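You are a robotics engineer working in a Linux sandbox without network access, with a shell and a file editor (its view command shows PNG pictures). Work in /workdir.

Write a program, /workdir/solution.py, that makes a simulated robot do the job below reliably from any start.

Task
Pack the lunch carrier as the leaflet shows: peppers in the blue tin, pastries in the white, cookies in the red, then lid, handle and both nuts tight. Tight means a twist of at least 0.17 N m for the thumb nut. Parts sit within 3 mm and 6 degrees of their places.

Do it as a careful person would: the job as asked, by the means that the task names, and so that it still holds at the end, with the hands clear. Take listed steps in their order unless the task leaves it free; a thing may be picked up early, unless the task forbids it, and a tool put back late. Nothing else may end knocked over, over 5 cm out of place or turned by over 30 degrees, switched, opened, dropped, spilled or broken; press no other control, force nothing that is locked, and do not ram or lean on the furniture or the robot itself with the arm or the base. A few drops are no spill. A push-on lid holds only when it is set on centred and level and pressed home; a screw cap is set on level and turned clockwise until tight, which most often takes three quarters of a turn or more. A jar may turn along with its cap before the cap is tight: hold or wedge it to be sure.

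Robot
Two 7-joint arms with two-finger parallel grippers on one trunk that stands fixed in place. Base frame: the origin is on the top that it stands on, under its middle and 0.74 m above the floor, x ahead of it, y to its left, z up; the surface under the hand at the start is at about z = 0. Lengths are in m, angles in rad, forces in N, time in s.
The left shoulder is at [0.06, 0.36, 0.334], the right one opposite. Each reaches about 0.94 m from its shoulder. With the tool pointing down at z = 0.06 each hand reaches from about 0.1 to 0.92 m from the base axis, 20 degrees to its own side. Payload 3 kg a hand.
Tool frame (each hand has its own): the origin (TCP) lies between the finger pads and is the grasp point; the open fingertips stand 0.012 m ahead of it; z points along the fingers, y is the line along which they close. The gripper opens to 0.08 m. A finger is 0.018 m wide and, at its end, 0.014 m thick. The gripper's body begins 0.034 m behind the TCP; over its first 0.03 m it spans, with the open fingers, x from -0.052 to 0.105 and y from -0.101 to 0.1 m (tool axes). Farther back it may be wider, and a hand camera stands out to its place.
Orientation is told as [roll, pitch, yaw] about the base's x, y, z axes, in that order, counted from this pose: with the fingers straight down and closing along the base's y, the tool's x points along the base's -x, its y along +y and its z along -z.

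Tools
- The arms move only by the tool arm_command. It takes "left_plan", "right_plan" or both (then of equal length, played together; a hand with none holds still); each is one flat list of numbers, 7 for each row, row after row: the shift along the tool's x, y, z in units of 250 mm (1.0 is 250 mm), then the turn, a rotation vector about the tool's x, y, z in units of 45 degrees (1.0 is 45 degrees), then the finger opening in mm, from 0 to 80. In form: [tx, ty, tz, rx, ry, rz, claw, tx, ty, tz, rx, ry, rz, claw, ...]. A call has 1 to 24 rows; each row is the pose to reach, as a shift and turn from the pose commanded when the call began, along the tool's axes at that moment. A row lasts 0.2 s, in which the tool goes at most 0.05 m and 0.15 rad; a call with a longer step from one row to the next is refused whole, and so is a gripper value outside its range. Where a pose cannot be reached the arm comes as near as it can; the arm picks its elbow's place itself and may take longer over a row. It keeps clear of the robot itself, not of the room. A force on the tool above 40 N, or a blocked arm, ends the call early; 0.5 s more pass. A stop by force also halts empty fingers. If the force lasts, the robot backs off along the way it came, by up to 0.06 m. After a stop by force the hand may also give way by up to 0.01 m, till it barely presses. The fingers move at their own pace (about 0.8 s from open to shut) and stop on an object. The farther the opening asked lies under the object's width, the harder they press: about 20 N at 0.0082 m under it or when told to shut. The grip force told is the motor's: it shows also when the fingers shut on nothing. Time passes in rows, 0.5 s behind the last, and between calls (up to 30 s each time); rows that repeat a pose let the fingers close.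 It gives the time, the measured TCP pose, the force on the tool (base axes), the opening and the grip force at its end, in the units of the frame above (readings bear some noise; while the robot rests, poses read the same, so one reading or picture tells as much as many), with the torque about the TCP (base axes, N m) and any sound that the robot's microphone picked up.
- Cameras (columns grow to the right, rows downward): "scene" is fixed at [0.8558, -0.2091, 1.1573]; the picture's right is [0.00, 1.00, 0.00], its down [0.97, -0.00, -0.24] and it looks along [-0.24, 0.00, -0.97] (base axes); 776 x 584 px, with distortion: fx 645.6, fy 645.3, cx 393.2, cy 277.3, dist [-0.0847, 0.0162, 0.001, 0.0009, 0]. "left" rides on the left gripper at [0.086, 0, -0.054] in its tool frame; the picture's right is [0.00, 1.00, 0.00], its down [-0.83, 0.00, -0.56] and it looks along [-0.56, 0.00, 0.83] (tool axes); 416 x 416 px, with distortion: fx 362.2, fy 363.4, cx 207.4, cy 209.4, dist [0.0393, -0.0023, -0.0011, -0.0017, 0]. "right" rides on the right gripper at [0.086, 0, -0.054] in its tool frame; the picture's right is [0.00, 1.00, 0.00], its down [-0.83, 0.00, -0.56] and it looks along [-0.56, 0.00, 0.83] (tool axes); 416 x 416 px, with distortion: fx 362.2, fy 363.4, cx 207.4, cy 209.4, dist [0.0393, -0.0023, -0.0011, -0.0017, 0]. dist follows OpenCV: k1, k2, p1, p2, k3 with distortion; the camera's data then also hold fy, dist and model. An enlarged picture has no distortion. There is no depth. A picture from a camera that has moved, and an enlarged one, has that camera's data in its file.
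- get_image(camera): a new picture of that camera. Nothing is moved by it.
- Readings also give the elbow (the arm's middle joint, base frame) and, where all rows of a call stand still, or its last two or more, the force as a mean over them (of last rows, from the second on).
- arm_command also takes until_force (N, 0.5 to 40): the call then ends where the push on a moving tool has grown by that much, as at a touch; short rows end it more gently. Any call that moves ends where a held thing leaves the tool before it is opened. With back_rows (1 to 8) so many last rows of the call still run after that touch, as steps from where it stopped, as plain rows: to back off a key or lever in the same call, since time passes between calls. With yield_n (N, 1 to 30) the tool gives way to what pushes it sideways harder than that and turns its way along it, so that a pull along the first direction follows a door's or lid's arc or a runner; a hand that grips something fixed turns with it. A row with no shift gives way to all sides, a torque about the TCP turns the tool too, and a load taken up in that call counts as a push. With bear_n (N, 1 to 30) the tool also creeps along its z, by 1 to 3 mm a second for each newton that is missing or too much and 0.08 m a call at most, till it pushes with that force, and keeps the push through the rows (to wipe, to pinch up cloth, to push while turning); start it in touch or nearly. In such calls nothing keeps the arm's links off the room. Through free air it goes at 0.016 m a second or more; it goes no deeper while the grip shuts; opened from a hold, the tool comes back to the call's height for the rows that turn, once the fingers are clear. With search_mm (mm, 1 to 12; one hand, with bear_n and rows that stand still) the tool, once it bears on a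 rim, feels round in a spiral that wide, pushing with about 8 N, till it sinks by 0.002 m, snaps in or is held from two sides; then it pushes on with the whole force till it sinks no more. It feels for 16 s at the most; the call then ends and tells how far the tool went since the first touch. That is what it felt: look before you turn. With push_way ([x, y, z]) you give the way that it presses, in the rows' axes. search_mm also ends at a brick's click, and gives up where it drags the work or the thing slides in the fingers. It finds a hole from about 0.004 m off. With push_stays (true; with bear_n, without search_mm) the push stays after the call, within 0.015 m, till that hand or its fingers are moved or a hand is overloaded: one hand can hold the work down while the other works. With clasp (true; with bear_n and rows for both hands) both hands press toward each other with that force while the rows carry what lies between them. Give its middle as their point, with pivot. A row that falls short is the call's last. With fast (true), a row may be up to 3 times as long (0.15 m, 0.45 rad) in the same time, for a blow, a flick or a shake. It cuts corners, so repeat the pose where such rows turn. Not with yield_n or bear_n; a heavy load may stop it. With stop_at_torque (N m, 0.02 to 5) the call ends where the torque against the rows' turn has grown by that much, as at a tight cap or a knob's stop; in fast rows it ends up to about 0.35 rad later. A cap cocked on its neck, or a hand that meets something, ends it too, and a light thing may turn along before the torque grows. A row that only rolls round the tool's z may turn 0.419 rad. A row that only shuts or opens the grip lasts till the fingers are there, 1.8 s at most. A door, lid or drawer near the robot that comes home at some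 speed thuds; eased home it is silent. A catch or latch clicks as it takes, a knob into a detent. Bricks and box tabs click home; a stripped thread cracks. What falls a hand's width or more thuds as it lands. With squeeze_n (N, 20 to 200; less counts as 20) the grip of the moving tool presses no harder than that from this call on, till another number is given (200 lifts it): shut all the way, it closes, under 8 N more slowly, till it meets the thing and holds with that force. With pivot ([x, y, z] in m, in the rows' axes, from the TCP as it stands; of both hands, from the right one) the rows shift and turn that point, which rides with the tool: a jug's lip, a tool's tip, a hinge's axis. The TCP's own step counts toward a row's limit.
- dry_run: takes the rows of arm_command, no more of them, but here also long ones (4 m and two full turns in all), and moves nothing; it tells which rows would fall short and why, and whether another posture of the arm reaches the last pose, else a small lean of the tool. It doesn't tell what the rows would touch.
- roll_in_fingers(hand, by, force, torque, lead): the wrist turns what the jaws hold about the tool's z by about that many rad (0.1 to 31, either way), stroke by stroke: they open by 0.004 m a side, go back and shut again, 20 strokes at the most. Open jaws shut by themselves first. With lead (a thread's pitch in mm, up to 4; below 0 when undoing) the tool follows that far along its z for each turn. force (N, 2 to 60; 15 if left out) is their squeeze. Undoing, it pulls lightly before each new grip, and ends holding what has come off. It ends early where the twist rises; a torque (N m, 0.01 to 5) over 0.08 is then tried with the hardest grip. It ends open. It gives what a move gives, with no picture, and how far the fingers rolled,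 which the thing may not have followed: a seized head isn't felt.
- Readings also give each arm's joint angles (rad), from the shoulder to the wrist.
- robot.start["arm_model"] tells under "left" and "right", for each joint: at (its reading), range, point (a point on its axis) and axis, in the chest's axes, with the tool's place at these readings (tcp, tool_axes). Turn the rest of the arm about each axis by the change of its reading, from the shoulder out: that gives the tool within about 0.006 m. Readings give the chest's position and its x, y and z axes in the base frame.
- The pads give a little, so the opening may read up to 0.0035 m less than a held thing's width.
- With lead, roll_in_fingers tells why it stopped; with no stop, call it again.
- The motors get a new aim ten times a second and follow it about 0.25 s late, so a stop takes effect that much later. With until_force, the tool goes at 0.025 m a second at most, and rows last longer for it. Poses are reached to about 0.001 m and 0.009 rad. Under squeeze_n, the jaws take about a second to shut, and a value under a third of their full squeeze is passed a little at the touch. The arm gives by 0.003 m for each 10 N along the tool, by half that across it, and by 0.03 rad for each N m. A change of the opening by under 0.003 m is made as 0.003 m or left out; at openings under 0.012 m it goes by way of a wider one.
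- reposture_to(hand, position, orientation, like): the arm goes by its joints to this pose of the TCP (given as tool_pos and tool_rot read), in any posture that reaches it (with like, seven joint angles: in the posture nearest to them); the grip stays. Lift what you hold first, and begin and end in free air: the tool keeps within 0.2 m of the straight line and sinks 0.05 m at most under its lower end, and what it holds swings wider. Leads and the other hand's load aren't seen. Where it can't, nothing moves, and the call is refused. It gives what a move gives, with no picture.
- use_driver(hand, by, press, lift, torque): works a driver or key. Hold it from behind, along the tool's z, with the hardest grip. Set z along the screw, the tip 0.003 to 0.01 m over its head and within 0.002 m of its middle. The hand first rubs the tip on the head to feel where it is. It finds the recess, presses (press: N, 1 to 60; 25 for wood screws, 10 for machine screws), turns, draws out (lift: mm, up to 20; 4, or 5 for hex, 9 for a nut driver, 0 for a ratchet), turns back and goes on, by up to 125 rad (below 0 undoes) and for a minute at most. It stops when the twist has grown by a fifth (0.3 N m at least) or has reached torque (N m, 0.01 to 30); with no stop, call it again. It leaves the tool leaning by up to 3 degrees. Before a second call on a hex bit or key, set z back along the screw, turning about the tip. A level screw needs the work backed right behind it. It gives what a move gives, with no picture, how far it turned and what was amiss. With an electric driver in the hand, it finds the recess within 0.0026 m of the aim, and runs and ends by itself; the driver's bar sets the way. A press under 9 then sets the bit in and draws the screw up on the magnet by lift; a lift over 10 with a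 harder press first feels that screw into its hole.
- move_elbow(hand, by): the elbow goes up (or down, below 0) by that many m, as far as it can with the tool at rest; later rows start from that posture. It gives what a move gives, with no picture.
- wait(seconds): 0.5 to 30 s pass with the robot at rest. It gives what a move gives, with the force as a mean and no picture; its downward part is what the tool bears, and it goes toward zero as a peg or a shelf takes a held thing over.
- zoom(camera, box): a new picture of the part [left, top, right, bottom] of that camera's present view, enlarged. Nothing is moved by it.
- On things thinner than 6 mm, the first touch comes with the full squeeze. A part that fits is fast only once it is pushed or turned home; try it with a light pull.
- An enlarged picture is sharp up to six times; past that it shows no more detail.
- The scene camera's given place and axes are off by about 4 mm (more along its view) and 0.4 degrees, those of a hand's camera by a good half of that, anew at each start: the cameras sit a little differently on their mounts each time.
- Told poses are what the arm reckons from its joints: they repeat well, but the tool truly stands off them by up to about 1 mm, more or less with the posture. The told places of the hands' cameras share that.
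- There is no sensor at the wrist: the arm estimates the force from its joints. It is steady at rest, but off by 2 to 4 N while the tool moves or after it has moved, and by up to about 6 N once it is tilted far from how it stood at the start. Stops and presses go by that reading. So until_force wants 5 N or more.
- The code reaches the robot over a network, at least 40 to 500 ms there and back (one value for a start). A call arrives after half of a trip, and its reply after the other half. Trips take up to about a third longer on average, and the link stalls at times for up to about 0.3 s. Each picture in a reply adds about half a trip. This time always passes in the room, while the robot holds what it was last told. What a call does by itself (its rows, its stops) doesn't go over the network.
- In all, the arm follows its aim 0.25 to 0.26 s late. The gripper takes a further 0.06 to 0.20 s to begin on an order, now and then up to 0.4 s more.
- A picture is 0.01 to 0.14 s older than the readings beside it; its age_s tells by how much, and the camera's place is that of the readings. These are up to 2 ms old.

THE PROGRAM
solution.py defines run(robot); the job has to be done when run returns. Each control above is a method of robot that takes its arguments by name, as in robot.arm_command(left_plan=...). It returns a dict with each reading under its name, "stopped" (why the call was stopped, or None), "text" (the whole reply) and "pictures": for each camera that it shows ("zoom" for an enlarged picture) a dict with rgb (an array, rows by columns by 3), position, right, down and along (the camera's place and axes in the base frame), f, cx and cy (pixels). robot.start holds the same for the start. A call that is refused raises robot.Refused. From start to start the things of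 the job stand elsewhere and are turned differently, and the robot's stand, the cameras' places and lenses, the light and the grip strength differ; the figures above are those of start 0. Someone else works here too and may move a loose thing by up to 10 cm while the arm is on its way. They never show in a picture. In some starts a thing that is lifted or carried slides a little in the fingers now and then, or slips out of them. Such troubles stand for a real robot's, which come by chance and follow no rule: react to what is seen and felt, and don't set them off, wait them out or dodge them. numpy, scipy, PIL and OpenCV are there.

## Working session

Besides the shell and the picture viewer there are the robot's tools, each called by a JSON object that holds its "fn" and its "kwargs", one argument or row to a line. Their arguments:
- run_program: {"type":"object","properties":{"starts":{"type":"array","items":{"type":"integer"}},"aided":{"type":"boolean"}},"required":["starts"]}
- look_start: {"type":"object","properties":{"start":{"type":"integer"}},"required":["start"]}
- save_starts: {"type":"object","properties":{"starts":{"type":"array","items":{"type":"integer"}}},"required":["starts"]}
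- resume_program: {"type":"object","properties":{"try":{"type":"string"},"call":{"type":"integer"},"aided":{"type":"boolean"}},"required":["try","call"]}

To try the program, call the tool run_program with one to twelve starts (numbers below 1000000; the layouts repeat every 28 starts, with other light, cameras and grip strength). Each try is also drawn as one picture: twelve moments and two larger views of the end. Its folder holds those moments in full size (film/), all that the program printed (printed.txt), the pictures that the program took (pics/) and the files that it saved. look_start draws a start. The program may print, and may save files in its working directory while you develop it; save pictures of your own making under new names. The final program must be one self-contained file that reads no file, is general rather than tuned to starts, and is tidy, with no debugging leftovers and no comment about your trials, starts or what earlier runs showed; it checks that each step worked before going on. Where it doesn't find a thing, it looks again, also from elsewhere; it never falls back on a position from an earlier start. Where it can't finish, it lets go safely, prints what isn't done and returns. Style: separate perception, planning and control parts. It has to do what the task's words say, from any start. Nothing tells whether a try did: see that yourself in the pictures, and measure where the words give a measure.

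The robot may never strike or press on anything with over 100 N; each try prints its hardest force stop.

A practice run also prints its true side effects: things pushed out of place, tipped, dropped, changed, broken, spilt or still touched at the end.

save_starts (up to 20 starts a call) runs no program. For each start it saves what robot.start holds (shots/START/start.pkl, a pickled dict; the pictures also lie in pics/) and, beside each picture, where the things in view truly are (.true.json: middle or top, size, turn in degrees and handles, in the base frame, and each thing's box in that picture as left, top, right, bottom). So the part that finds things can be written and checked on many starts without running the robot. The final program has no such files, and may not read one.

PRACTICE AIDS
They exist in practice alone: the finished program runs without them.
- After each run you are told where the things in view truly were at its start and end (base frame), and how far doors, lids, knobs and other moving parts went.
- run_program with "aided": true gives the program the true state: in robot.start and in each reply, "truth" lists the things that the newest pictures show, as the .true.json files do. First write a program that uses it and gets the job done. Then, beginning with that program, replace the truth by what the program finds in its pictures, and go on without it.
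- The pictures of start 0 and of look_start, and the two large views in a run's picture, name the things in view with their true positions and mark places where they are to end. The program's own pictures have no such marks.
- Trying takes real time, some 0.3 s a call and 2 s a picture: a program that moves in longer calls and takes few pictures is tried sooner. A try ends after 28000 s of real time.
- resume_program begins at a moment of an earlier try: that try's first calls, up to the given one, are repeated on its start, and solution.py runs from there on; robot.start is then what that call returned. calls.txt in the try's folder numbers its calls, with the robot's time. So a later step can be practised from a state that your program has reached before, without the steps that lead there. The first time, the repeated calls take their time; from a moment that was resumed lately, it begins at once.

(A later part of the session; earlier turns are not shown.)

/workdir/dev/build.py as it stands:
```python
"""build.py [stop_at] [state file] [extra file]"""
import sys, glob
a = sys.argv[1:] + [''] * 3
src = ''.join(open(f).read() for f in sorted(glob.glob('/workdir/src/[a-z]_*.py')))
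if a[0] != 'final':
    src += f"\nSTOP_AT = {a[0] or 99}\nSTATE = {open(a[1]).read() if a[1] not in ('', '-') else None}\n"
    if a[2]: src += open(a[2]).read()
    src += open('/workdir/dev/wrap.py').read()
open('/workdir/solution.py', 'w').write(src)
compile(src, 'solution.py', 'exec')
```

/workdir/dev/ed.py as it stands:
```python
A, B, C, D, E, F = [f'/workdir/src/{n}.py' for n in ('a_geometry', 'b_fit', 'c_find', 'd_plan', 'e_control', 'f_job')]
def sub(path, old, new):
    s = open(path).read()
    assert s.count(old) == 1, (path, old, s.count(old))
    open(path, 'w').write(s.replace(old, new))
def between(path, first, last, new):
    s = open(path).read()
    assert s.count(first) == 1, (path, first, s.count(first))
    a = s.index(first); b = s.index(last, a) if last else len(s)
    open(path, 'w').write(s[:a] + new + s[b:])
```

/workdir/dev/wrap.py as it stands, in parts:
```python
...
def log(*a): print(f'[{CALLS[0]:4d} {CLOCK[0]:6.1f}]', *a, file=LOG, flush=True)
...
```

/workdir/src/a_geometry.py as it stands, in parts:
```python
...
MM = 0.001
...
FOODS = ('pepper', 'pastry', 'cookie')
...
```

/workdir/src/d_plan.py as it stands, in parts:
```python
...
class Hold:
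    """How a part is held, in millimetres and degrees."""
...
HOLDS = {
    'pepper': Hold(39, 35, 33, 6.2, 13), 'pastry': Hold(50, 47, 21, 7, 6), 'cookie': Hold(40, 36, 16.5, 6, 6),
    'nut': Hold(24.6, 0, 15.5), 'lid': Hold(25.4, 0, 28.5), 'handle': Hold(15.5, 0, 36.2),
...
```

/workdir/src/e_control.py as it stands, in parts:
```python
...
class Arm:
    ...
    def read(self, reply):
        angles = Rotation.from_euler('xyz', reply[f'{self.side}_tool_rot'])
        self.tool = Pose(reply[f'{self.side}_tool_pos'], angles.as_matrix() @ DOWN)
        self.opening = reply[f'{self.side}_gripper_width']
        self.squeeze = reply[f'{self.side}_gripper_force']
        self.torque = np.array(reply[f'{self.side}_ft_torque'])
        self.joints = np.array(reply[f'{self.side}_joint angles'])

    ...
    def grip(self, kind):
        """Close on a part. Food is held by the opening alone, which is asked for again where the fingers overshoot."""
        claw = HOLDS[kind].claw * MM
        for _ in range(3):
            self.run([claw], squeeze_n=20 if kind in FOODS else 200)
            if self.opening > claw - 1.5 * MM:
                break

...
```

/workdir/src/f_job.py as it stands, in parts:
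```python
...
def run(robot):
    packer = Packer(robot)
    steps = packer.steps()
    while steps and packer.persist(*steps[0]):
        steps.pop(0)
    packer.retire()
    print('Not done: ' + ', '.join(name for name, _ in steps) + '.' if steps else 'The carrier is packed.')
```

{"fn": "run_program", "kwargs": {
  "starts": [69,76,81,85,70,71,86,93],
  "aided": true
}}

```text
start 69: the program ran to its end; ended at 281 s after 175 calls; force stops 1, the hardest at 40 N; side effects: none; picture: runs/036_start69/film.png
truly, at the start (base frame, m): carrier frame middle [0.536, -0.18, 0.082], turned 19.0 degrees; blue food tin middle [0.599, -0.381, 0.036], turned -104.0 degrees; white food tin middle [0.614, -0.604, 0.03], turned 115.0 degrees; red food tin middle [0.319, -0.393, 0.023], turned 155.0 degrees; stuffed pepper middle [0.641, -0.049, 0.029], turned -110.0 degrees; stuffed pepper middle [0.63, 0.058, 0.029], turned 90.0 degrees; stuffed pepper middle [0.65, 0.119, 0.029], turned 17.0 degrees; stuffed pepper middle [0.59, 0.201, 0.029], turned 109.0 degrees; coiled pastry middle [0.555, -0.015, 0.019], turned 90.0 degrees; coiled pastry middle [0.548, 0.094, 0.019], turned -169.0 degrees; syrup cookie middle [0.459, -0.019, 0.019], turned -38.0 degrees; syrup cookie middle [0.478, 0.058, 0.019], turned 90.0 degrees; syrup cookie middle [0.415, 0.182, 0.019], turned -64.0 degrees; syrup cookie middle [0.489, 0.276, 0.016], turned 105.0 degrees; carrier lid middle [0.411, -0.622, 0.021], turned 38.0 degrees; carrier handle middle [0.388, 0.042, 0.03], turned 90.0 degrees
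truly, at the end (base frame, m): carrier frame middle [0.536, -0.18, 0.082], turned 19.0 degrees; blue food tin middle [0.599, -0.381, 0.036], turned -104.0 degrees; white food tin middle [0.614, -0.604, 0.03], turned 115.0 degrees; red food tin middle [0.319, -0.393, 0.023], turned 155.0 degrees; stuffed pepper middle [0.641, -0.049, 0.029], turned -110.0 degrees; stuffed pepper middle [0.63, 0.058, 0.029], turned 90.0 degrees; stuffed pepper middle [0.65, 0.119, 0.029], turned 17.0 degrees; stuffed pepper middle [0.59, 0.201, 0.029], turned 109.0 degrees; coiled pastry middle [0.55, -0.017, 0.019], turned 86.0 degrees; coiled pastry middle [0.543, 0.093, 0.019], turned -167.0 degrees; syrup cookie middle [0.459, -0.019, 0.019], turned -37.0 degrees; syrup cookie middle [0.478, 0.058, 0.019], turned 90.0 degrees; syrup cookie middle [0.415, 0.182, 0.019], turned -64.0 degrees; syrup cookie middle [0.489, 0.277, 0.016], turned 105.0 degrees; carrier lid middle [0.411, -0.622, 0.021], turned 38.0 degrees; carrier handle middle [0.388, 0.042, 0.03], turned 90.0 degrees
While trial 45.5: the pastry is not in the fingers.
The carrier is packed.
[175 281] end

start 76: the program ran to its end; ended at 180 s after 110 calls; force stops 0; side effects: none; picture: runs/036_start76/film.png
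truly, at the start (base frame, m): carrier frame middle [0.464, -0.197, 0.082], turned 88.0 degrees; blue food tin middle [0.619, -0.339, 0.036], turned -104.0 degrees; white food tin middle [0.576, -0.588, 0.03], turned 93.0 degrees; red food tin middle [0.384, -0.392, 0.026], turned 33.0 degrees; stuffed pepper middle [0.637, -0.07, 0.029], turned 119.0 degrees; stuffed pepper middle [0.633, 0.048, 0.029], turned 87.0 degrees; stuffed pepper middle [0.565, 0.218, 0.029], turned 67.0 degrees; stuffed pepper middle [0.645, 0.236, 0.029], turned -73.0 degrees; coiled pastry middle [0.554, -0.021, 0.019], turned 87.0 degrees; coiled pastry middle [0.639, 0.143, 0.019], turned 73.0 degrees; syrup cookie middle [0.474, -0.006, 0.019], turned -161.0 degrees; syrup cookie middle [0.481, 0.056, 0.019], turned 87.0 degrees; syrup cookie middle [0.524, 0.137, 0.019], turned 84.0 degrees; syrup cookie middle [0.489, 0.212, 0.019], turned 87.0 degrees; carrier handle middle [0.411, 0.061, 0.03], turned 87.0 degrees; thumb nut middle [0.554, 0.287, 0.006], turned 23.0 degrees
truly, at the end (base frame, m): carrier frame middle [0.464, -0.197, 0.082], turned 88.0 degrees; blue food tin middle [0.619, -0.339, 0.036], turned -104.0 degrees; white food tin middle [0.576, -0.588, 0.03], turned 93.0 degrees; red food tin middle [0.384, -0.392, 0.026], turned 33.0 degrees; stuffed pepper middle [0.637, -0.07, 0.029], turned 119.0 degrees; stuffed pepper middle [0.633, 0.048, 0.029], turned 87.0 degrees; stuffed pepper middle [0.565, 0.218, 0.029], turned 67.0 degrees; stuffed pepper middle [0.645, 0.236, 0.029], turned -73.0 degrees; coiled pastry middle [0.55, -0.022, 0.019], turned 86.0 degrees; coiled pastry middle [0.634, 0.142, 0.019], turned 80.0 degrees; syrup cookie middle [0.474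, -0.006, 0.019], turned -161.0 degrees; syrup cookie middle [0.481, 0.056, 0.019], turned 87.0 degrees; syrup cookie middle [0.524, 0.137, 0.019], turned 84.0 degrees; syrup cookie middle [0.489, 0.212, 0.019], turned 87.0 degrees; carrier lid middle [0.388, -0.605, 0.021], turned -44.0 degrees; carrier handle middle [0.411, 0.061, 0.03], turned 87.0 degrees
The carrier is packed.
[110 180] end

start 81: the program ran to its end; ended at 262 s after 145 calls; force stops 2, the hardest at 40 N; side effects: none; picture: runs/036_start81/film.png
truly, at the start (base frame, m): carrier frame middle [0.53, -0.175, 0.082], turned -22.0 degrees; blue food tin middle [0.595, -0.382, 0.036], turned 90.0 degrees; white food tin middle [0.658, -0.598, 0.03], turned -73.0 degrees; red food tin middle [0.361, -0.362, 0.025], turned -85.0 degrees; stuffed pepper middle [0.644, -0.004, 0.029], turned 51.0 degrees; stuffed pepper middle [0.63, 0.058, 0.029], turned 90.0 degrees; stuffed pepper middle [0.479, 0.178, 0.029], turned 172.0 degrees; stuffed pepper middle [0.606, 0.195, 0.029], turned -167.0 degrees; coiled pastry middle [0.547, -0.039, 0.019], turned 69.0 degrees; coiled pastry middle [0.562, 0.095, 0.019], turned 148.0 degrees; syrup cookie middle [0.478, -0.02, 0.019], turned 90.0 degrees; syrup cookie middle [0.478, 0.058, 0.019], turned 90.0 degrees; syrup cookie middle [0.429, 0.279, 0.015], turned -6.0 degrees; syrup cookie middle [0.642, 0.283, 0.015], turned 108.0 degrees; carrier lid middle [0.386, -0.623, 0.021], turned 92.0 degrees; carrier handle middle [0.408, 0.06, 0.03], turned 90.0 degrees
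truly, at the end (base frame, m): carrier frame middle [0.53, -0.175, 0.082], turned -22.0 degrees; blue food tin middle [0.595, -0.382, 0.036], turned 90.0 degrees; white food tin middle [0.658, -0.598, 0.03], turned -73.0 degrees; red food tin middle [0.361, -0.362, 0.025], turned -85.0 degrees; stuffed pepper middle [0.644, -0.004, 0.029], turned 51.0 degrees; stuffed pepper middle [0.63, 0.058, 0.029], turned 90.0 degrees; stuffed pepper middle [0.479, 0.178, 0.029], turned 172.0 degrees; stuffed pepper middle [0.606, 0.195, 0.029], turned -167.0 degrees; coiled pastry middle [0.543, -0.034, 0.019], turned 63.0 degrees; coiled pastry middle [0.562, 0.095, 0.019], turned 148.0 degrees; syrup cookie middle [0.478, -0.02, 0.019], turned 90.0 degrees; syrup cookie middle [0.478, 0.058, 0.019], turned 90.0 degrees; syrup cookie middle [0.429, 0.279, 0.015], turned -6.0 degrees; syrup cookie middle [0.642, 0.283, 0.015], turned 107.0 degrees; carrier lid middle [0.386, -0.623, 0.021], turned 92.0 degrees; carrier handle middle [0.408, 0.06, 0.03], turned 90.0 degrees
While trial 45.5: the pastry is not in the fingers.
While trial 45.5: the pastry is not in the fingers.
Not done: trial 45.5, trial 43.
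[145 262] end

start 85: the program ran to its end; ended at 201 s after 114 calls; force stops 0; side effects: none; picture: runs/036_start85/film.png
truly, at the start (base frame, m): carrier frame middle [0.508, -0.178, 0.082], turned 87.0 degrees; blue food tin middle [0.6, -0.429, 0.036], turned -179.0 degrees; white food tin middle [0.583, -0.614, 0.03], turned -102.0 degrees; red food tin middle [0.379, -0.391, 0.026], turned 35.0 degrees; stuffed pepper middle [0.636, -0.102, 0.019], turned 22.0 degrees; stuffed pepper middle [0.703, 0.042, 0.02], turned 99.0 degrees; stuffed pepper middle [0.617, 0.112, 0.029], turned -90.0 degrees; stuffed pepper middle [0.563, 0.206, 0.029], turned 166.0 degrees; coiled pastry middle [0.555, -0.015, 0.019], turned 90.0 degrees; coiled pastry middle [0.645, 0.212, 0.019], turned -166.0 degrees; syrup cookie middle [0.539, 0.067, 0.019], turned 148.0 degrees; syrup cookie middle [0.478, 0.058, 0.019], turned 90.0 degrees; syrup cookie middle [0.393, 0.26, 0.019], turned 19.0 degrees; syrup cookie middle [0.487, 0.212, 0.019], turned 94.0 degrees; carrier lid middle [0.429, -0.558, 0.021], turned 86.0 degrees; carrier handle middle [0.408, 0.06, 0.03], turned 90.0 degrees
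truly, at the end (base frame, m): carrier frame middle [0.508, -0.178, 0.082], turned 87.0 degrees; blue food tin middle [0.6, -0.429, 0.036], turned -179.0 degrees; white food tin middle [0.583, -0.614, 0.03], turned -102.0 degrees; red food tin middle [0.379, -0.391, 0.026], turned 35.0 degrees; stuffed pepper middle [0.636, -0.102, 0.019], turned 22.0 degrees; stuffed pepper middle [0.703, 0.042, 0.02], turned 99.0 degrees; stuffed pepper middle [0.617, 0.112, 0.029], turned -90.0 degrees; stuffed pepper middle [0.563, 0.206, 0.029], turned 166.0 degrees; coiled pastry middle [0.55, -0.016, 0.019], turned 89.0 degrees; coiled pastry middle [0.638, 0.212, 0.019], turned -172.0 degrees; syrup cookie middle [0.539, 0.067, 0.019], turned 148.0 degrees; syrup cookie middle [0.478, 0.058, 0.019], turned 90.0 degrees; syrup cookie middle [0.393, 0.26, 0.019], turned 19.0 degrees; syrup cookie middle [0.487, 0.212, 0.019], turned 94.0 degrees; carrier lid middle [0.429, -0.558, 0.021], turned 86.0 degrees; carrier handle middle [0.408, 0.06, 0.03], turned 90.0 degrees
The carrier is packed.
[114 201] end

start 70: the program ran to its end; ended at 195 s after 116 calls; force stops 0; side effects: none; picture: runs/036_start70/film.png
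truly, at the start (base frame, m): carrier frame middle [0.503, -0.186, 0.082], turned 78.0 degrees; blue food tin middle [0.588, -0.401, 0.036], turned 95.0 degrees; white food tin middle [0.648, -0.582, 0.03], turned -17.0 degrees; red food tin middle [0.281, -0.318, 0.018], turned -28.0 degrees; stuffed pepper middle [0.63, -0.02, 0.029], turned 90.0 degrees; stuffed pepper middle [0.668, 0.188, 0.029], turned 115.0 degrees; stuffed pepper middle [0.549, 0.308, 0.019], turned -4.0 degrees; stuffed pepper middle [0.618, 0.297, 0.019], turned 176.0 degrees; coiled pastry middle [0.564, -0.001, 0.019], turned 81.0 degrees; coiled pastry middle [0.58, 0.133, 0.019], turned -31.0 degrees; syrup cookie middle [0.461, -0.018, 0.019], turned -26.0 degrees; syrup cookie middle [0.478, 0.058, 0.019], turned 90.0 degrees; syrup cookie middle [0.402, 0.183, 0.019], turned -135.0 degrees; syrup cookie middle [0.455, 0.263, 0.019], turned -55.0 degrees; carrier lid middle [0.444, -0.611, 0.021], turned 171.0 degrees; carrier handle middle [0.408, 0.06, 0.03], turned 90.0 degrees
truly, at the end (base frame, m): carrier frame middle [0.503, -0.186, 0.082], turned 78.0 degrees; blue food tin middle [0.588, -0.401, 0.036], turned 95.0 degrees; white food tin middle [0.648, -0.582, 0.03], turned -17.0 degrees; red food tin middle [0.281, -0.318, 0.018], turned -28.0 degrees; stuffed pepper middle [0.63, -0.02, 0.029], turned 90.0 degrees; stuffed pepper middle [0.668, 0.188, 0.029], turned 115.0 degrees; stuffed pepper middle [0.549, 0.308, 0.019], turned -4.0 degrees; stuffed pepper middle [0.618, 0.297, 0.019], turned 176.0 degrees; coiled pastry middle [0.56, -0.003, 0.019], turned 81.0 degrees; coiled pastry middle [0.575, 0.131, 0.019], turned -30.0 degrees; syrup cookie middle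 [0.461, -0.018, 0.019], turned -26.0 degrees; syrup cookie middle [0.478, 0.058, 0.019], turned 90.0 degrees; syrup cookie middle [0.402, 0.183, 0.019], turned -135.0 degrees; syrup cookie middle [0.455, 0.263, 0.019], turned -55.0 degrees; carrier lid middle [0.444, -0.611, 0.021], turned 171.0 degrees; carrier handle middle [0.408, 0.06, 0.03], turned 90.0 degrees
The carrier is packed.
[116 195] end

start 71: the program ran to its end; ended at 221 s after 110 calls; force stops 0; side effects: none; picture: runs/036_start71/film.png
truly, at the start (base frame, m): carrier frame middle [0.461, -0.195, 0.082], turned 163.0 degrees; blue food tin middle [0.636, -0.329, 0.036], turned -82.0 degrees; white food tin middle [0.654, -0.569, 0.03], turned -72.0 degrees; red food tin middle [0.365, -0.413, 0.026], turned -97.0 degrees; stuffed pepper middle [0.665, 0.141, 0.029], turned 38.0 degrees; stuffed pepper middle [0.654, 0.072, 0.029], turned -47.0 degrees; stuffed pepper middle [0.556, 0.287, 0.021], turned 73.0 degrees; stuffed pepper middle [0.651, 0.237, 0.029], turned -13.0 degrees; coiled pastry middle [0.563, -0.014, 0.019], turned 91.0 degrees; coiled pastry middle [0.57, 0.099, 0.019], turned 171.0 degrees; syrup cookie middle [0.466, -0.052, 0.019], turned -26.0 degrees; syrup cookie middle [0.47, 0.07, 0.019], turned 5.0 degrees; syrup cookie middle [0.547, 0.19, 0.019], turned -100.0 degrees; syrup cookie middle [0.475, 0.184, 0.019], turned -4.0 degrees; carrier lid middle [0.432, -0.592, 0.021], turned 106.0 degrees; carrier handle middle [0.387, 0.043, 0.03], turned -90.0 degrees
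truly, at the end (base frame, m): carrier frame middle [0.461, -0.195, 0.082], turned 163.0 degrees; blue food tin middle [0.636, -0.329, 0.036], turned -82.0 degrees; white food tin middle [0.654, -0.569, 0.03], turned -72.0 degrees; red food tin middle [0.365, -0.413, 0.026], turned -97.0 degrees; stuffed pepper middle [0.665, 0.141, 0.029], turned 38.0 degrees; stuffed pepper middle [0.654, 0.072, 0.029], turned -47.0 degrees; stuffed pepper middle [0.556, 0.287, 0.021], turned 73.0 degrees; stuffed pepper middle [0.651, 0.237, 0.029], turned -13.0 degrees; coiled pastry middle [0.557, -0.014, 0.019], turned 90.0 degrees; coiled pastry middle [0.564, 0.099, 0.019], turned 171.0 degrees; syrup cookie middle [0.466, -0.052, 0.019], turned -26.0 degrees; syrup cookie middle [0.47, 0.07, 0.019], turned 5.0 degrees; syrup cookie middle [0.547, 0.19, 0.019], turned -100.0 degrees; syrup cookie middle [0.475, 0.184, 0.019], turned -4.0 degrees; carrier lid middle [0.432, -0.592, 0.021], turned 106.0 degrees; carrier handle middle [0.387, 0.043, 0.03], turned -90.0 degrees
The carrier is packed.
[110 221] end

start 86: the program ran to its end; ended at 263 s after 118 calls; force stops 0; side effects: none; picture: runs/036_start86/film.png
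truly, at the start (base frame, m): carrier frame middle [0.506, -0.17, 0.082], turned -153.0 degrees; blue food tin middle [0.576, -0.423, 0.036], turned -24.0 degrees; white food tin middle [0.658, -0.619, 0.03], turned 88.0 degrees; red food tin middle [0.341, -0.441, 0.023], turned 43.0 degrees; stuffed pepper middle [0.656, -0.1, 0.019], turned -179.0 degrees; stuffed pepper middle [0.657, 0.025, 0.029], turned -33.0 degrees; stuffed pepper middle [0.631, 0.21, 0.029], turned 49.0 degrees; stuffed pepper middle [0.653, 0.308, 0.019], turned -11.0 degrees; coiled pastry middle [0.542, -0.02, 0.019], turned 173.0 degrees; coiled pastry middle [0.555, 0.075, 0.019], turned 90.0 degrees; syrup cookie middle [0.478, -0.02, 0.019], turned 90.0 degrees; syrup cookie middle [0.478, 0.058, 0.019], turned 90.0 degrees; syrup cookie middle [0.412, 0.18, 0.019], turned 144.0 degrees; syrup cookie middle [0.401, 0.259, 0.019], turned -30.0 degrees; carrier lid middle [0.39, -0.616, 0.021], turned 82.0 degrees; carrier handle middle [0.408, 0.06, 0.03], turned 90.0 degrees
truly, at the end (base frame, m): carrier frame middle [0.506, -0.17, 0.082], turned -153.0 degrees; blue food tin middle [0.576, -0.423, 0.036], turned -24.0 degrees; white food tin middle [0.658, -0.619, 0.03], turned 88.0 degrees; red food tin middle [0.341, -0.441, 0.023], turned 43.0 degrees; stuffed pepper middle [0.656, -0.1, 0.019], turned -179.0 degrees; stuffed pepper middle [0.657, 0.025, 0.029], turned -33.0 degrees; stuffed pepper middle [0.631, 0.21, 0.029], turned 49.0 degrees; stuffed pepper middle [0.653, 0.308, 0.019], turned -11.0 degrees; coiled pastry middle [0.538, -0.02, 0.019], turned 172.0 degrees; coiled pastry middle [0.549, 0.074, 0.019], turned 88.0 degrees; syrup cookie middle [0.478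, -0.02, 0.019], turned 90.0 degrees; syrup cookie middle [0.478, 0.058, 0.019], turned 90.0 degrees; syrup cookie middle [0.412, 0.18, 0.019], turned 144.0 degrees; syrup cookie middle [0.401, 0.259, 0.019], turned -30.0 degrees; carrier lid middle [0.39, -0.616, 0.021], turned 82.0 degrees; carrier handle middle [0.408, 0.06, 0.03], turned 90.0 degrees
The carrier is packed.
[118 263] end

start 93: the program ran to its end; ended at 201 s after 114 calls; force stops 0; side effects: none; picture: runs/036_start93/film.png
truly, at the start (base frame, m): carrier frame middle [0.406, -0.188, 0.082], turned 179.0 degrees; blue food tin middle [0.618, -0.38, 0.036], turned 142.0 degrees; white food tin middle [0.616, -0.599, 0.03], turned -70.0 degrees; red food tin middle [0.344, -0.321, 0.023], turned 0.0 degrees; stuffed pepper middle [0.63, -0.02, 0.029], turned 90.0 degrees; stuffed pepper middle [0.63, 0.058, 0.029], turned 90.0 degrees; stuffed pepper middle [0.63, 0.136, 0.029], turned 90.0 degrees; stuffed pepper middle [0.537, 0.252, 0.029], turned -171.0 degrees; coiled pastry middle [0.548, -0.053, 0.019], turned 168.0 degrees; coiled pastry middle [0.556, 0.149, 0.019], turned -49.0 degrees; syrup cookie middle [0.478, -0.02, 0.019], turned 90.0 degrees; syrup cookie middle [0.478, 0.058, 0.019], turned 90.0 degrees; syrup cookie middle [0.478, 0.136, 0.019], turned 90.0 degrees; syrup cookie middle [0.641, 0.216, 0.019], turned -75.0 degrees; carrier lid middle [0.431, -0.499, 0.021], turned -156.0 degrees; carrier handle middle [0.399, 0.033, 0.03], turned 72.0 degrees
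truly, at the end (base frame, m): carrier frame middle [0.406, -0.188, 0.082], turned 179.0 degrees; blue food tin middle [0.618, -0.38, 0.036], turned 142.0 degrees; white food tin middle [0.616, -0.599, 0.03], turned -70.0 degrees; red food tin middle [0.344, -0.321, 0.023], turned 0.0 degrees; stuffed pepper middle [0.63, -0.02, 0.029], turned 90.0 degrees; stuffed pepper middle [0.63, 0.058, 0.029], turned 90.0 degrees; stuffed pepper middle [0.63, 0.136, 0.029], turned 90.0 degrees; stuffed pepper middle [0.537, 0.252, 0.029], turned -171.0 degrees; coiled pastry middle [0.544, -0.053, 0.019], turned 167.0 degrees; coiled pastry middle [0.55, 0.149, 0.019], turned -45.0 degrees; syrup cookie middle [0.478, -0.02, 0.019], turned 90.0 degrees; syrup cookie middle [0.478, 0.058, 0.019], turned 90.0 degrees; syrup cookie middle [0.478, 0.136, 0.019], turned 90.0 degrees; syrup cookie middle [0.641, 0.216, 0.019], turned -75.0 degrees; carrier lid middle [0.431, -0.499, 0.021], turned -156.0 degrees; carrier handle middle [0.399, 0.033, 0.03], turned 72.0 degrees
The carrier is packed.
[114 200] end
```

```bash
cd /workdir; for d in runs/036_*; do echo $d; grep GRIP $d/log.txt | awk '{printf "%s%s:%.1f/%.1f>%.1f/%.1f%s ", ($4!=p?"\n   ":""), ($4!=p?$4:""), $5,$6,$7,$8,($11=="True"?"!":""); p=$4}' ; echo; done 2>&1 | cut -c1-330; grep -h -B3 -A2 "above 40\|40 N" runs/036_start{69,81}/log.txt | cut -c1-220 | head -30
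```

```text
runs/036_start69

   GRIP:45.5/46.0>2.0/46.0 :45.5/44.2>3.1/44.2 :45.5/46.0>2.2/46.0 :45.5/45.3>0.3/46.0 :45.5/45.9>0.0/45.4 :45.5/46.6>0.1/46.6 :45.5/45.3>0.8/45.1 :45.5/44.4>3.6/44.2 :45.5/46.0>1.6/46.0 :45.5/44.7>2.7/44.5 :45.5/44.2>3.4/44.2 :45.5/44.7>3.0/44.7 :45.5/45.4>0.2/46.0 :45.5/44.2>3.6/44.2 :43.0/44.2>3.0/44.1 :43.0/44.2>2.8/44.1 :43
runs/036_start70

   GRIP:45.5/39.5>11.0/45.9 :45.5/44.6>1.5/44.6 :45.5/45.8>1.2/45.8 :45.5/45.6>0.8/45.6 :45.5/45.9>1.5/45.9 :45.5/46.3>0.8/45.8 :45.5/45.8>1.6/45.8 :43.0/43.0>3.2/43.0 :43.0/43.3>3.8/43.2 :43.0/43.2>3.8/43.2 :43.0/43.4>3.0/43.3 :43.0/43.7>3.2/43.6 :43.0/43.2>3.5/43.2 :43.0/43.2>3.9/43.2 
runs/036_start71

   GRIP:45.5/44.7>2.1/44.9 :45.5/44.7>1.6/44.7 :45.5/44.7>1.8/44.7 :45.5/45.2>1.4/45.2 :45.5/45.6>1.7/45.6 :45.5/44.5>2.3/44.5 :45.5/44.5>1.9/44.7 :43.0/42.7>3.5/42.7 :43.0/42.8>3.1/42.8 :43.0/42.8>4.0/42.8 :43.0/42.7>3.1/42.7 :43.0/42.7>3.1/42.8 :43.0/43.0>2.9/43.2 :43.0/42.8>2.9/42.8 
runs/036_start76

   GRIP:45.5/46.0>1.7/46.0 :45.5/46.0>2.1/45.8 :45.5/46.2>2.5/45.8 :45.5/45.8>2.2/45.8 :45.5/46.2>2.6/45.8 :45.5/46.4>1.9/46.4 :45.5/46.0>2.6/45.8 :43.0/46.5>0.1/44.1 :43.0/52.6>0.1/44.3 :43.0/43.1>3.7/43.1 :43.0/42.8>0.5/43.9 :43.0/43.5>3.1/43.5 :43.0/43.5>3.6/43.5 :43.0/43.5>3.5/43.5 
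runs/036_start81

   GRIP:45.5/45.1>13.9/45.1 :45.5/45.9>1.8/45.9 :45.5/45.9>1.3/45.9 :45.5/45.5>1.7/45.5 :45.5/45.9>0.1/42.5 :45.5/44.8>0.3/44.8 :45.5/47.0>0.1/46.6 :45.5/45.9>1.4/45.5 :45.5/45.9>1.2/45.9 :45.5/45.9>1.5/45.9 :45.5/44.8>1.3/44.8 :45.5/45.5>2.1/45.1 :45.5/45.9>3.4/45.1 :45.5/45.1>6.6/45.9 
runs/036_start85

   GRIP:45.5/46.0>1.7/46.0 :45.5/45.6>2.3/45.6 :45.5/45.0>2.3/45.0 :45.5/45.2>2.2/45.2 :45.5/46.0>1.7/46.0 :45.5/45.2>1.4/45.2 :45.5/45.8>1.5/45.8 :43.0/43.2>3.8/43.2 :43.0/43.6>7.0/43.6 :43.0/43.2>4.0/43.2 :43.0/43.6>7.4/43.6 :43.0/43.6>2.6/43.6 :43.0/42.8>3.3/42.8 :43.0/43.4>2.5/43.4 
runs/036_start86

   GRIP:45.5/45.6>2.3/45.6 :45.5/45.3>2.6/45.3 :45.5/45.9>1.9/45.9 :45.5/45.6>1.6/45.6 :45.5/45.6>2.1/45.6 :45.5/45.6>2.4/45.6 :45.5/45.6>2.0/45.6 :43.0/43.4>4.9/43.4 :43.0/43.7>4.2/43.7 :43.0/43.1>5.1/43.1 :43.0/43.4>5.3/43.4 :43.0/43.4>4.7/43.4 :43.0/43.7>4.3/43.7 :43.0/43.1>5.3/43.1 
runs/036_start93

   GRIP:45.5/44.5>2.2/44.5 :45.5/44.6>2.8/44.6 :45.5/44.6>2.9/44.6 :45.5/45.2>2.3/45.2 :45.5/44.6>2.3/44.6 :45.5/44.5>2.5/44.5 :45.5/45.2>2.8/45.0 :43.0/42.6>4.1/42.6 :43.0/42.9>4.3/42.8 :43.0/43.1>3.6/43.3 :43.0/42.9>3.6/43.1 :43.0/42.8>4.8/42.8 :43.0/43.3>4.3/43.1 :43.0/43.3>3.0/43.5 
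[  58  117.6]     arm {'left_plan': 1, 'squeeze_n': 20} l [560.4 -14.9  28.8] h0.0 F[-0.7 -1.3  1. ] Tz0.12 w45.9/0.0  
[  59  119.3]     arm {'left_plan': 2} l [560.6 -15.1  54.3] h0.0 F[-0.6 -1.2  0.3] Tz-0.02 w45.4/0.0  
[  59  119.3] GRIP 45.5 45.900000000000006 0.0 45.4 0.0 45.4 0.0 False
[  60  120.4]     arm {'left_plan': 1} l [560.2 -14.8  37.2] h0.0 F[ 0.2 -0.1 -0.3] Tz0.19 w45.6/0.2 ol passed its limit at 40 N (the readings are from after the stop); the commanded pose is now the measured one stops so
[  61  121.8]     arm {'left_plan': 1} l [560.2 -14.9  37.3] h0.0 F[ 0.2 -0.1 -0.5] Tz0.19 w62.5/0.1  stops so far: 1, the hardest at 40 N
[  62  123.0]     arm {'left_plan': 1, 'squeeze_n': 20} l [560.3 -14.9  37.2] h0.0 F[ 0.2 -0.2 -0.5] Tz0.19 w46.6/0.1  stops so far: 1, the hardest at 40 N
[  63  123.9]     arm {'left_plan': 1} l [561.2 -14.7  53.6] h0.0 F[-1.  -0.4 -2.3] Tz-0.02 w46.6/0.0  stops so far: 1, the hardest at 40 N
[  63  123.9] GRIP 45.5 46.6 0.1 46.6 0.0 46.6 0.0 False
[  64  125.5]     arm {'left_plan': 1} l [561.5 -15.9  33.8] h0.1 F[-0.5  2.   8.1] Tz0.18 w46.9/6.4  stops so far: 1, the hardest at 40 N
[  65  125.5] STALL left want [560.78 -15.13  29.19] h0 gap 4.732095743431245 0.4251502074444549 [ 0.39  0.74  0.25  1.82 -0.18  0.69  0.73] [-0.14 -0.73 -0.18  2.71  0.36  1.08 -1.49] every row is in reach
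[  66  128.2]     arm {'left_plan': 1} l [561.3 -15.8  35.9] h0.1 F[ 0.8 -0.3 -1.3] Tz0.1 w63.0/0.1  stops so far: 1, the hardest at 40 N
[  67  130.3]     arm {'left_plan': 1, 'squeeze_n': 20} l [562.2 -16.1  37.5] h0.1 F[-1.2  0.2  3.5] Tz0.05 w43.3/2.5  stops so far: 1, the hardest at 40 N
[  68  131.7]     arm {'left_plan': 1, 'squeeze_n': 20} l [562.5 -16.4  38.7] h0.1 F[-0.6  1.4  7.5] Tz0.02 w37.0/3.7  stops so far: 1, the hardest at 40 N
[  69  133.2]     arm {'left_plan': 1, 'squeeze_n': 20} l [562.2 -16.   36.8] h0.1 F[ 0.6 -0.5  2.2] Tz0.05 w45.3/0.8  stops so far: 1, the hardest at 40 N
[  70  134.1]     arm {'left_plan': 1} l [558.5 -13.9  45.2] h0.0 F[ 0.2 -0.8 -1.2] Tz-0.03 w45.1/0.0  stops so far: 1, the hardest at 40 N
[  71  134.1] STALL left want [560.78 -15.13  54.19] h0 gap 9.352509295638246 0.19251720887861432 [ 0.38  0.71  0.26  1.84 -0.16  0.7   0.72] [-0.14 -0.73 -0.18  2.71  0.36  1.08 -1.49] every row is in reach
[  71  134.1] GRIP 45.5 45.3 0.8 45.1 0.0 45.1 0.0 False
[  72  134.1]  fit005 holds | pastry p=[554.82 -14.19  20.31] yaw=-0.1 tilt=3.9 q=0.18 d=[-0.56 -0.19 -0.93] r=[-0.44 -0.24 -0.08] slips [[0.1, 0.7, 0.2]] paint 0.89 cpu 0.1
[  72  134.1] take_stock
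[  73  136.1]     arm {'left_plan': 4} l [559.1 -13.6 205.2] h0.1 F[-0.8  0.4 -1.9] Tz0.04 w45.1/0.1  stops so far: 1, the hardest at 40 N
[  74  136.1]  fit006 holds | pastry p=[554.29 -13.4  182.05] yaw=0.1 tilt=4.5 q=0.19 d=[-1.83  0.29  0.82] r=[-0.08 -0.82 -0.01] slips [[0.4, -1.2, -0.2]] paint 0.00 cpu 0.1
[  75  137.9]     arm {'left_plan': 1} l [559.3 -14.1 204.8] h0.1 F[-0.5  0.7 -1.3] Tz0.07 w49.2/0.1  stops so far: 1, the hardest at 40 N
[  76  138.8]     arm {'left_plan': 1} l [559.1 -13.6 217. ] h0.1 F[-0.9 -0.4 -1.2] Tz-0.03 w49.2/0.0  stops so far: 1, the hardest at 40 N
[  76  138.8] survey
[  77  141.6]     arm {'left_plan': 10, 'right_plan': 10} l [398.9 150.9 461. ] h0.0 F[-0.6 -0.7 -1.7] Tz0.05 w49.2/0.0 r [ 308.  -419.7  485.6] h0.1 F[-0.7 -0.1 -3.6] Tz0.22 w80.0/0.1  stops so far: 1, the hardest at 40
[  80  144.8]     arm {'left_plan': 6, 'right_plan': 6} l [560.5 249.9 356.8] h-0.2 F[ 0.2 -0.4 -1.3] Tz0.15 w49.2/0.0 r [ 520.8 -281.2  427.4] h-0.1 F[-2.3 -1.6 -2.7] Tz0.02 w80.0/0.1  stops so far: 1, the hardest at 40
[  83  148.1]     arm {'left_plan': 6, 'right_plan': 6} l [560.   30.  356.8] h-0.2 F[ 0.1 -0.7  0.5] Tz0.04 w49.2/0.1 r [ 541.2 -519.6  426.9] h-0.1 F[ 0.5 -1.6 -2.1] Tz0.02 w80.0/0.1  stops so far: 1, the hardest at 40
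[  85  148.1] survey -> 
food mat p=[518.87  99.97   0.01] yaw=-0.2 tilt=0.0 q=0.77
--
```

```bash
cd /workdir; python3 - <<'EOF'
import glob,re
for d in sorted(glob.glob('runs/036_*')):
    L=open(d+'/log.txt').read().splitlines(); out={}
    n=0
    for l in L:
        if "'squeeze_n': 20" in l: n+=1; 
        if 'TRIAL' in l: n=0
        if 'GRIP' in l:
            a=l.split('GRIP')[1].split(); out.setdefault(a[0],[]).append('%.1f/%.1f>%.1f%s%s'%(float(a[1]),float(a[2]),float(a[4]),'!' if a[-1]=='True' else '','*'*(n-1))); n=0
    mx=max(float(x) for l in L for x in re.findall(r' w4\d\.\d/([\d.]+)| w3\d\.\d/([\d.]+)',l) for x in x if x)
    print(d[-2:],'max',mx)
    for k,v in out.items(): print('  ',k,' '.join(v))
EOF
grep -n -A22 "TRIAL 43" runs/036_start76/log.txt | cut -c1-190
```

```text
69 max 18.2
   45.5 46.0/2.0>1.5* 44.2/3.1>3.4 46.0/2.2>1.8* 45.3/0.3>1.6* 45.9/0.0>0.0* 46.6/0.1>0.0 45.3/0.8>0.0** 44.4/3.6>3.5 46.0/1.6>1.9* 44.7/2.7>3.1 44.2/3.4>3.4 44.7/3.0>3.1 45.4/0.2>1.5* 44.2/3.6>3.3
   43 44.2/3.0>3.3* 44.2/2.8>2.6* 44.1/3.4>3.1* 41.8/2.2>3.3 44.1/3.5>2.8* 43.9/3.2>3.2* 44.1/3.6>3.2
70 max 13.3
   45.5 39.5/11.0>1.3** 44.6/1.5>1.8 45.8/1.2>0.9 45.6/0.8>1.2 45.9/1.5>0.7 46.3/0.8>0.1* 45.8/1.6>1.1*
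   43 43.0/3.2>3.0! 43.3/3.8>3.4 43.2/3.8>3.6 43.4/3.0>3.2 43.7/3.2>3.1 43.2/3.5>3.6 43.2/3.9>4.1!
71 max 4.0
   45.5 44.7/2.1>2.3 44.7/1.6>1.8 44.7/1.8>2.2 45.2/1.4>1.8 45.6/1.7>1.5! 44.5/2.3>2.6 44.5/1.9>2.4
   43 42.7/3.5>4.0 42.8/3.1>3.1! 42.8/4.0>3.9 42.7/3.1>3.0 42.7/3.1>3.8 43.0/2.9>3.5 42.8/2.9>3.3
76 max 18.3
   45.5 46.0/1.7>2.0 46.0/2.1>1.9 46.2/2.5>2.0 45.8/2.2>2.5 46.2/2.6>1.8 46.4/1.9>1.4 46.0/2.6>1.9
   43 46.5/0.1>2.6 52.6/0.1>2.6 43.1/3.7>3.6 42.8/0.5>3.0* 43.5/3.1>3.5 43.5/3.6>3.3 43.5/3.5>4.0
81 max 16.2
   45.5 45.1/13.9>0.0! 45.9/1.8>1.3** 45.9/1.3>1.3** 45.5/1.7>0.5** 45.9/0.1>1.6 44.8/0.3>0.1 47.0/0.1>0.0 45.9/1.4>0.9** 45.9/1.2>1.2* 45.9/1.5>1.5** 44.8/1.3>1.4 45.5/2.1>1.6! 45.9/3.4>1.2! 45.1/6.6>0.0!
85 max 14.2
   45.5 46.0/1.7>1.3 45.6/2.3>2.4 45.0/2.3>2.4 45.2/2.2>2.7 46.0/1.7>2.1 45.2/1.4>2.5 45.8/1.5>1.8
   43 43.2/3.8>4.1 43.6/7.0>3.1! 43.2/4.0>3.6 43.6/7.4>3.8! 43.6/2.6>2.2* 42.8/3.3>3.1 43.4/2.5>2.4*
86 max 5.3
   45.5 45.6/2.3>2.8 45.3/2.6>2.7 45.9/1.9>2.2 45.6/1.6>2.2 45.6/2.1>1.7! 45.6/2.4>2.1! 45.6/2.0>2.3
   43 43.4/4.9>4.7 43.7/4.2>4.3 43.1/5.1>4.3 43.4/5.3>4.6 43.4/4.7>5.3 43.7/4.3>3.9 43.1/5.3>5.0
93 max 5.0
   45.5 44.5/2.2>2.6 44.6/2.8>2.4 44.6/2.9>3.2 45.2/2.3>2.0 44.6/2.3>2.9 44.5/2.5>2.5 45.2/2.8>2.4!
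   43 42.6/4.1>4.5 42.9/4.3>4.3! 43.1/3.6>3.9 42.9/3.6>3.7! 42.8/4.8>3.7! 43.3/4.3>3.4 43.3/3.0>3.6
107:[  74  135.5] TRIAL 43 [0.64 0.14 0.02]
108-[  75  136.7]     arm {'left_plan': 1} l [645.2 142.2  28.2] h-0.3 F[-0.4  1.   1.3] Tz-0.1 w44.3/2.8  
109-[  76  138.0]     arm {'left_plan': 1} l [645.  142.3  28. ] h-0.3 F[-0.5  1.1  1.6] Tz-0.1 w63.1/0.1  
110-[  77  140.0]     arm {'left_plan': 1, 'squeeze_n': 20} l [644.9 142.2  27.8] h-0.3 F[-0.4  1.2  1.5] Tz-0.12 w46.5/0.1 stopped in row 1 (left hand): the held thing left the tool; the co
111-[  78  141.1]     arm {'left_plan': 2} l [644.8 142.2  53.5] h-0.3 F[-0.6 -0.2  0.1] Tz-0.29 w44.1/2.6  
112-[  78  141.1] GRIP 43 46.5 0.1 44.1 2.6 44.1 2.6 False
113-[  79  141.9]     arm {'left_plan': 1} l [644.8 142.2  28.9] h-0.3 F[-1.3 -0.2  0. ] Tz-0.13 w44.1/3.2  
114-[  80  143.2]     arm {'left_plan': 1} l [644.5 142.2  28.6] h-0.3 F[-1.2 -0.2  0.2] Tz-0.13 w62.9/0.0  
115-[  81  145.2]     arm {'left_plan': 1, 'squeeze_n': 20} l [644.8 142.3  28.4] h-0.3 F[-1.2 -0.4  0.5] Tz-0.13 w52.6/0.1 stopped in row 1 (left hand): the held thing left the tool; the co
116-[  82  146.3]     arm {'left_plan': 2} l [645.  142.4  53.9] h-0.3 F[-0.8  0.8  0.5] Tz-0.23 w44.3/2.6  
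117-[  82  146.3] GRIP 43 52.6 0.1 44.3 2.6 44.3 2.6 False
118-[  83  147.1]     arm {'left_plan': 1} l [644.7 142.3  28.4] h-0.3 F[-1.7 -0.3  0.4] Tz-0.12 w44.5/3.2  
119-[  84  148.2]     arm {'left_plan': 1} l [644.3 142.5  28.8] h-0.3 F[-1.7  0.1  0.8] Tz-0.17 w63.3/0.1  
120-[  85  149.7]     arm {'left_plan': 1, 'squeeze_n': 20} l [644.2 142.5  28.6] h-0.3 F[-1.6  0.2  0.8] Tz-0.16 w43.1/3.7  
121-[  86  150.8]     arm {'left_plan': 2} l [644.6 142.4  53.1] h-0.3 F[-1.2 -0.3 -0.1] Tz-0.12 w43.1/3.6  
122-[  86  150.8] GRIP 43 43.1 3.7 43.1 3.6 43.1 3.6 False
123-[  87  151.6]     arm {'left_plan': 1} l [645.2 142.7  28.3] h-0.4 F[-0.9  0.4 -0.4] Tz-0.16 w43.1/3.1  
124-[  88  152.7]     arm {'left_plan': 1} l [644.9 142.8  27.9] h-0.4 F[-1.2  0.3  0. ] Tz-0.1 w63.1/0.0  
125-[  89  154.2]     arm {'left_plan': 1, 'squeeze_n': 20} l [644.8 142.9  28. ] h-0.4 F[-1.1 -0.1  0.1] Tz-0.19 w41.4/18.3  
126-[  90  154.7]     arm {'left_plan': 1, 'squeeze_n': 20} l [644.8 142.8  27.9] h-0.4 F[-1.1 -0.1  0.4] Tz-0.19 w42.8/0.5 stopped in row 1 (left hand): the held thing left the tool; the co
127-[  91  155.8]     arm {'left_plan': 2} l [645.  142.6  53.7] h-0.4 F[-1.2 -0.7 -0.2] Tz-0.09 w43.9/3.0  
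128-[  91  155.8] GRIP 43 42.8 0.5 43.9 3.0 43.9 3.0 False
129-[  92  156.7]     arm {'left_plan': 1} l [645.1 142.6  28.9] h-0.4 F[-1.1 -0.1  0.4] Tz0.01 w43.9/2.7  
```

```bash
cd /workdir; cat > /tmp/e3.py <<'EOF'
import sys; sys.path.insert(0,'dev')
from ed import *
sub(D, "'pastry': Hold(50, 47, 21, 7, 6)", "'pastry': Hold(50, 43.5, 21, 7, 6)")
sub(E, '''            self.run([claw], squeeze_n=20 if kind in FOODS else 200)
            if self.opening > claw - 1.5 * MM:
''', '''            if not self.run([claw], squeeze_n=20 if kind in FOODS else 200) and self.opening > claw - 1.5 * MM:
''')
EOF
python3 /tmp/e3.py; cat dev/mocks.sh; bash dev/mocks.sh 99 22 6 2>&1 | cut -c1-200 | tail -20
```

```text
#!/bin/bash
# mocks.sh stop starts...
export OMP_NUM_THREADS=1 OPENBLAS_NUM_THREADS=1
stop=$1; shift
printf '%s\n' "$@" | xargs -P 2 -I{} sh -c "timeout 250 python3 /workdir/dev/mock.py {} $stop > /tmp/m{}.txt 2>&1"
for s in "$@"; do echo "-- $s: $(grep -c '] rearrange' /tmp/mock/$s/log.txt) rearr, $(grep -c ' dry ' /tmp/mock/$s/log.txt) dry"; grep -v "is packed" /tmp/m$s.txt | head -12 | cut -c1-200; done
-- 22: 2 rearr, 0 dry
[643 727] end
start 22 cpu 58 {'elbow': 17.0, 'hinge': 0.675, 'link': 0.07, 'hand': 1.0, 'repost': 0.0}
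-- 6: 0 rearr, 0 dry
[590 659] end
start 6 cpu 29 {'elbow': 15.0, 'hinge': 0.472, 'link': 0.07, 'hand': 1.0, 'repost': 0.0}
```

```bash
cd /workdir; rm -rf /tmp/src037; cp -r src /tmp/src037; python3 dev/build.py 99
```

```text
(no output)
```

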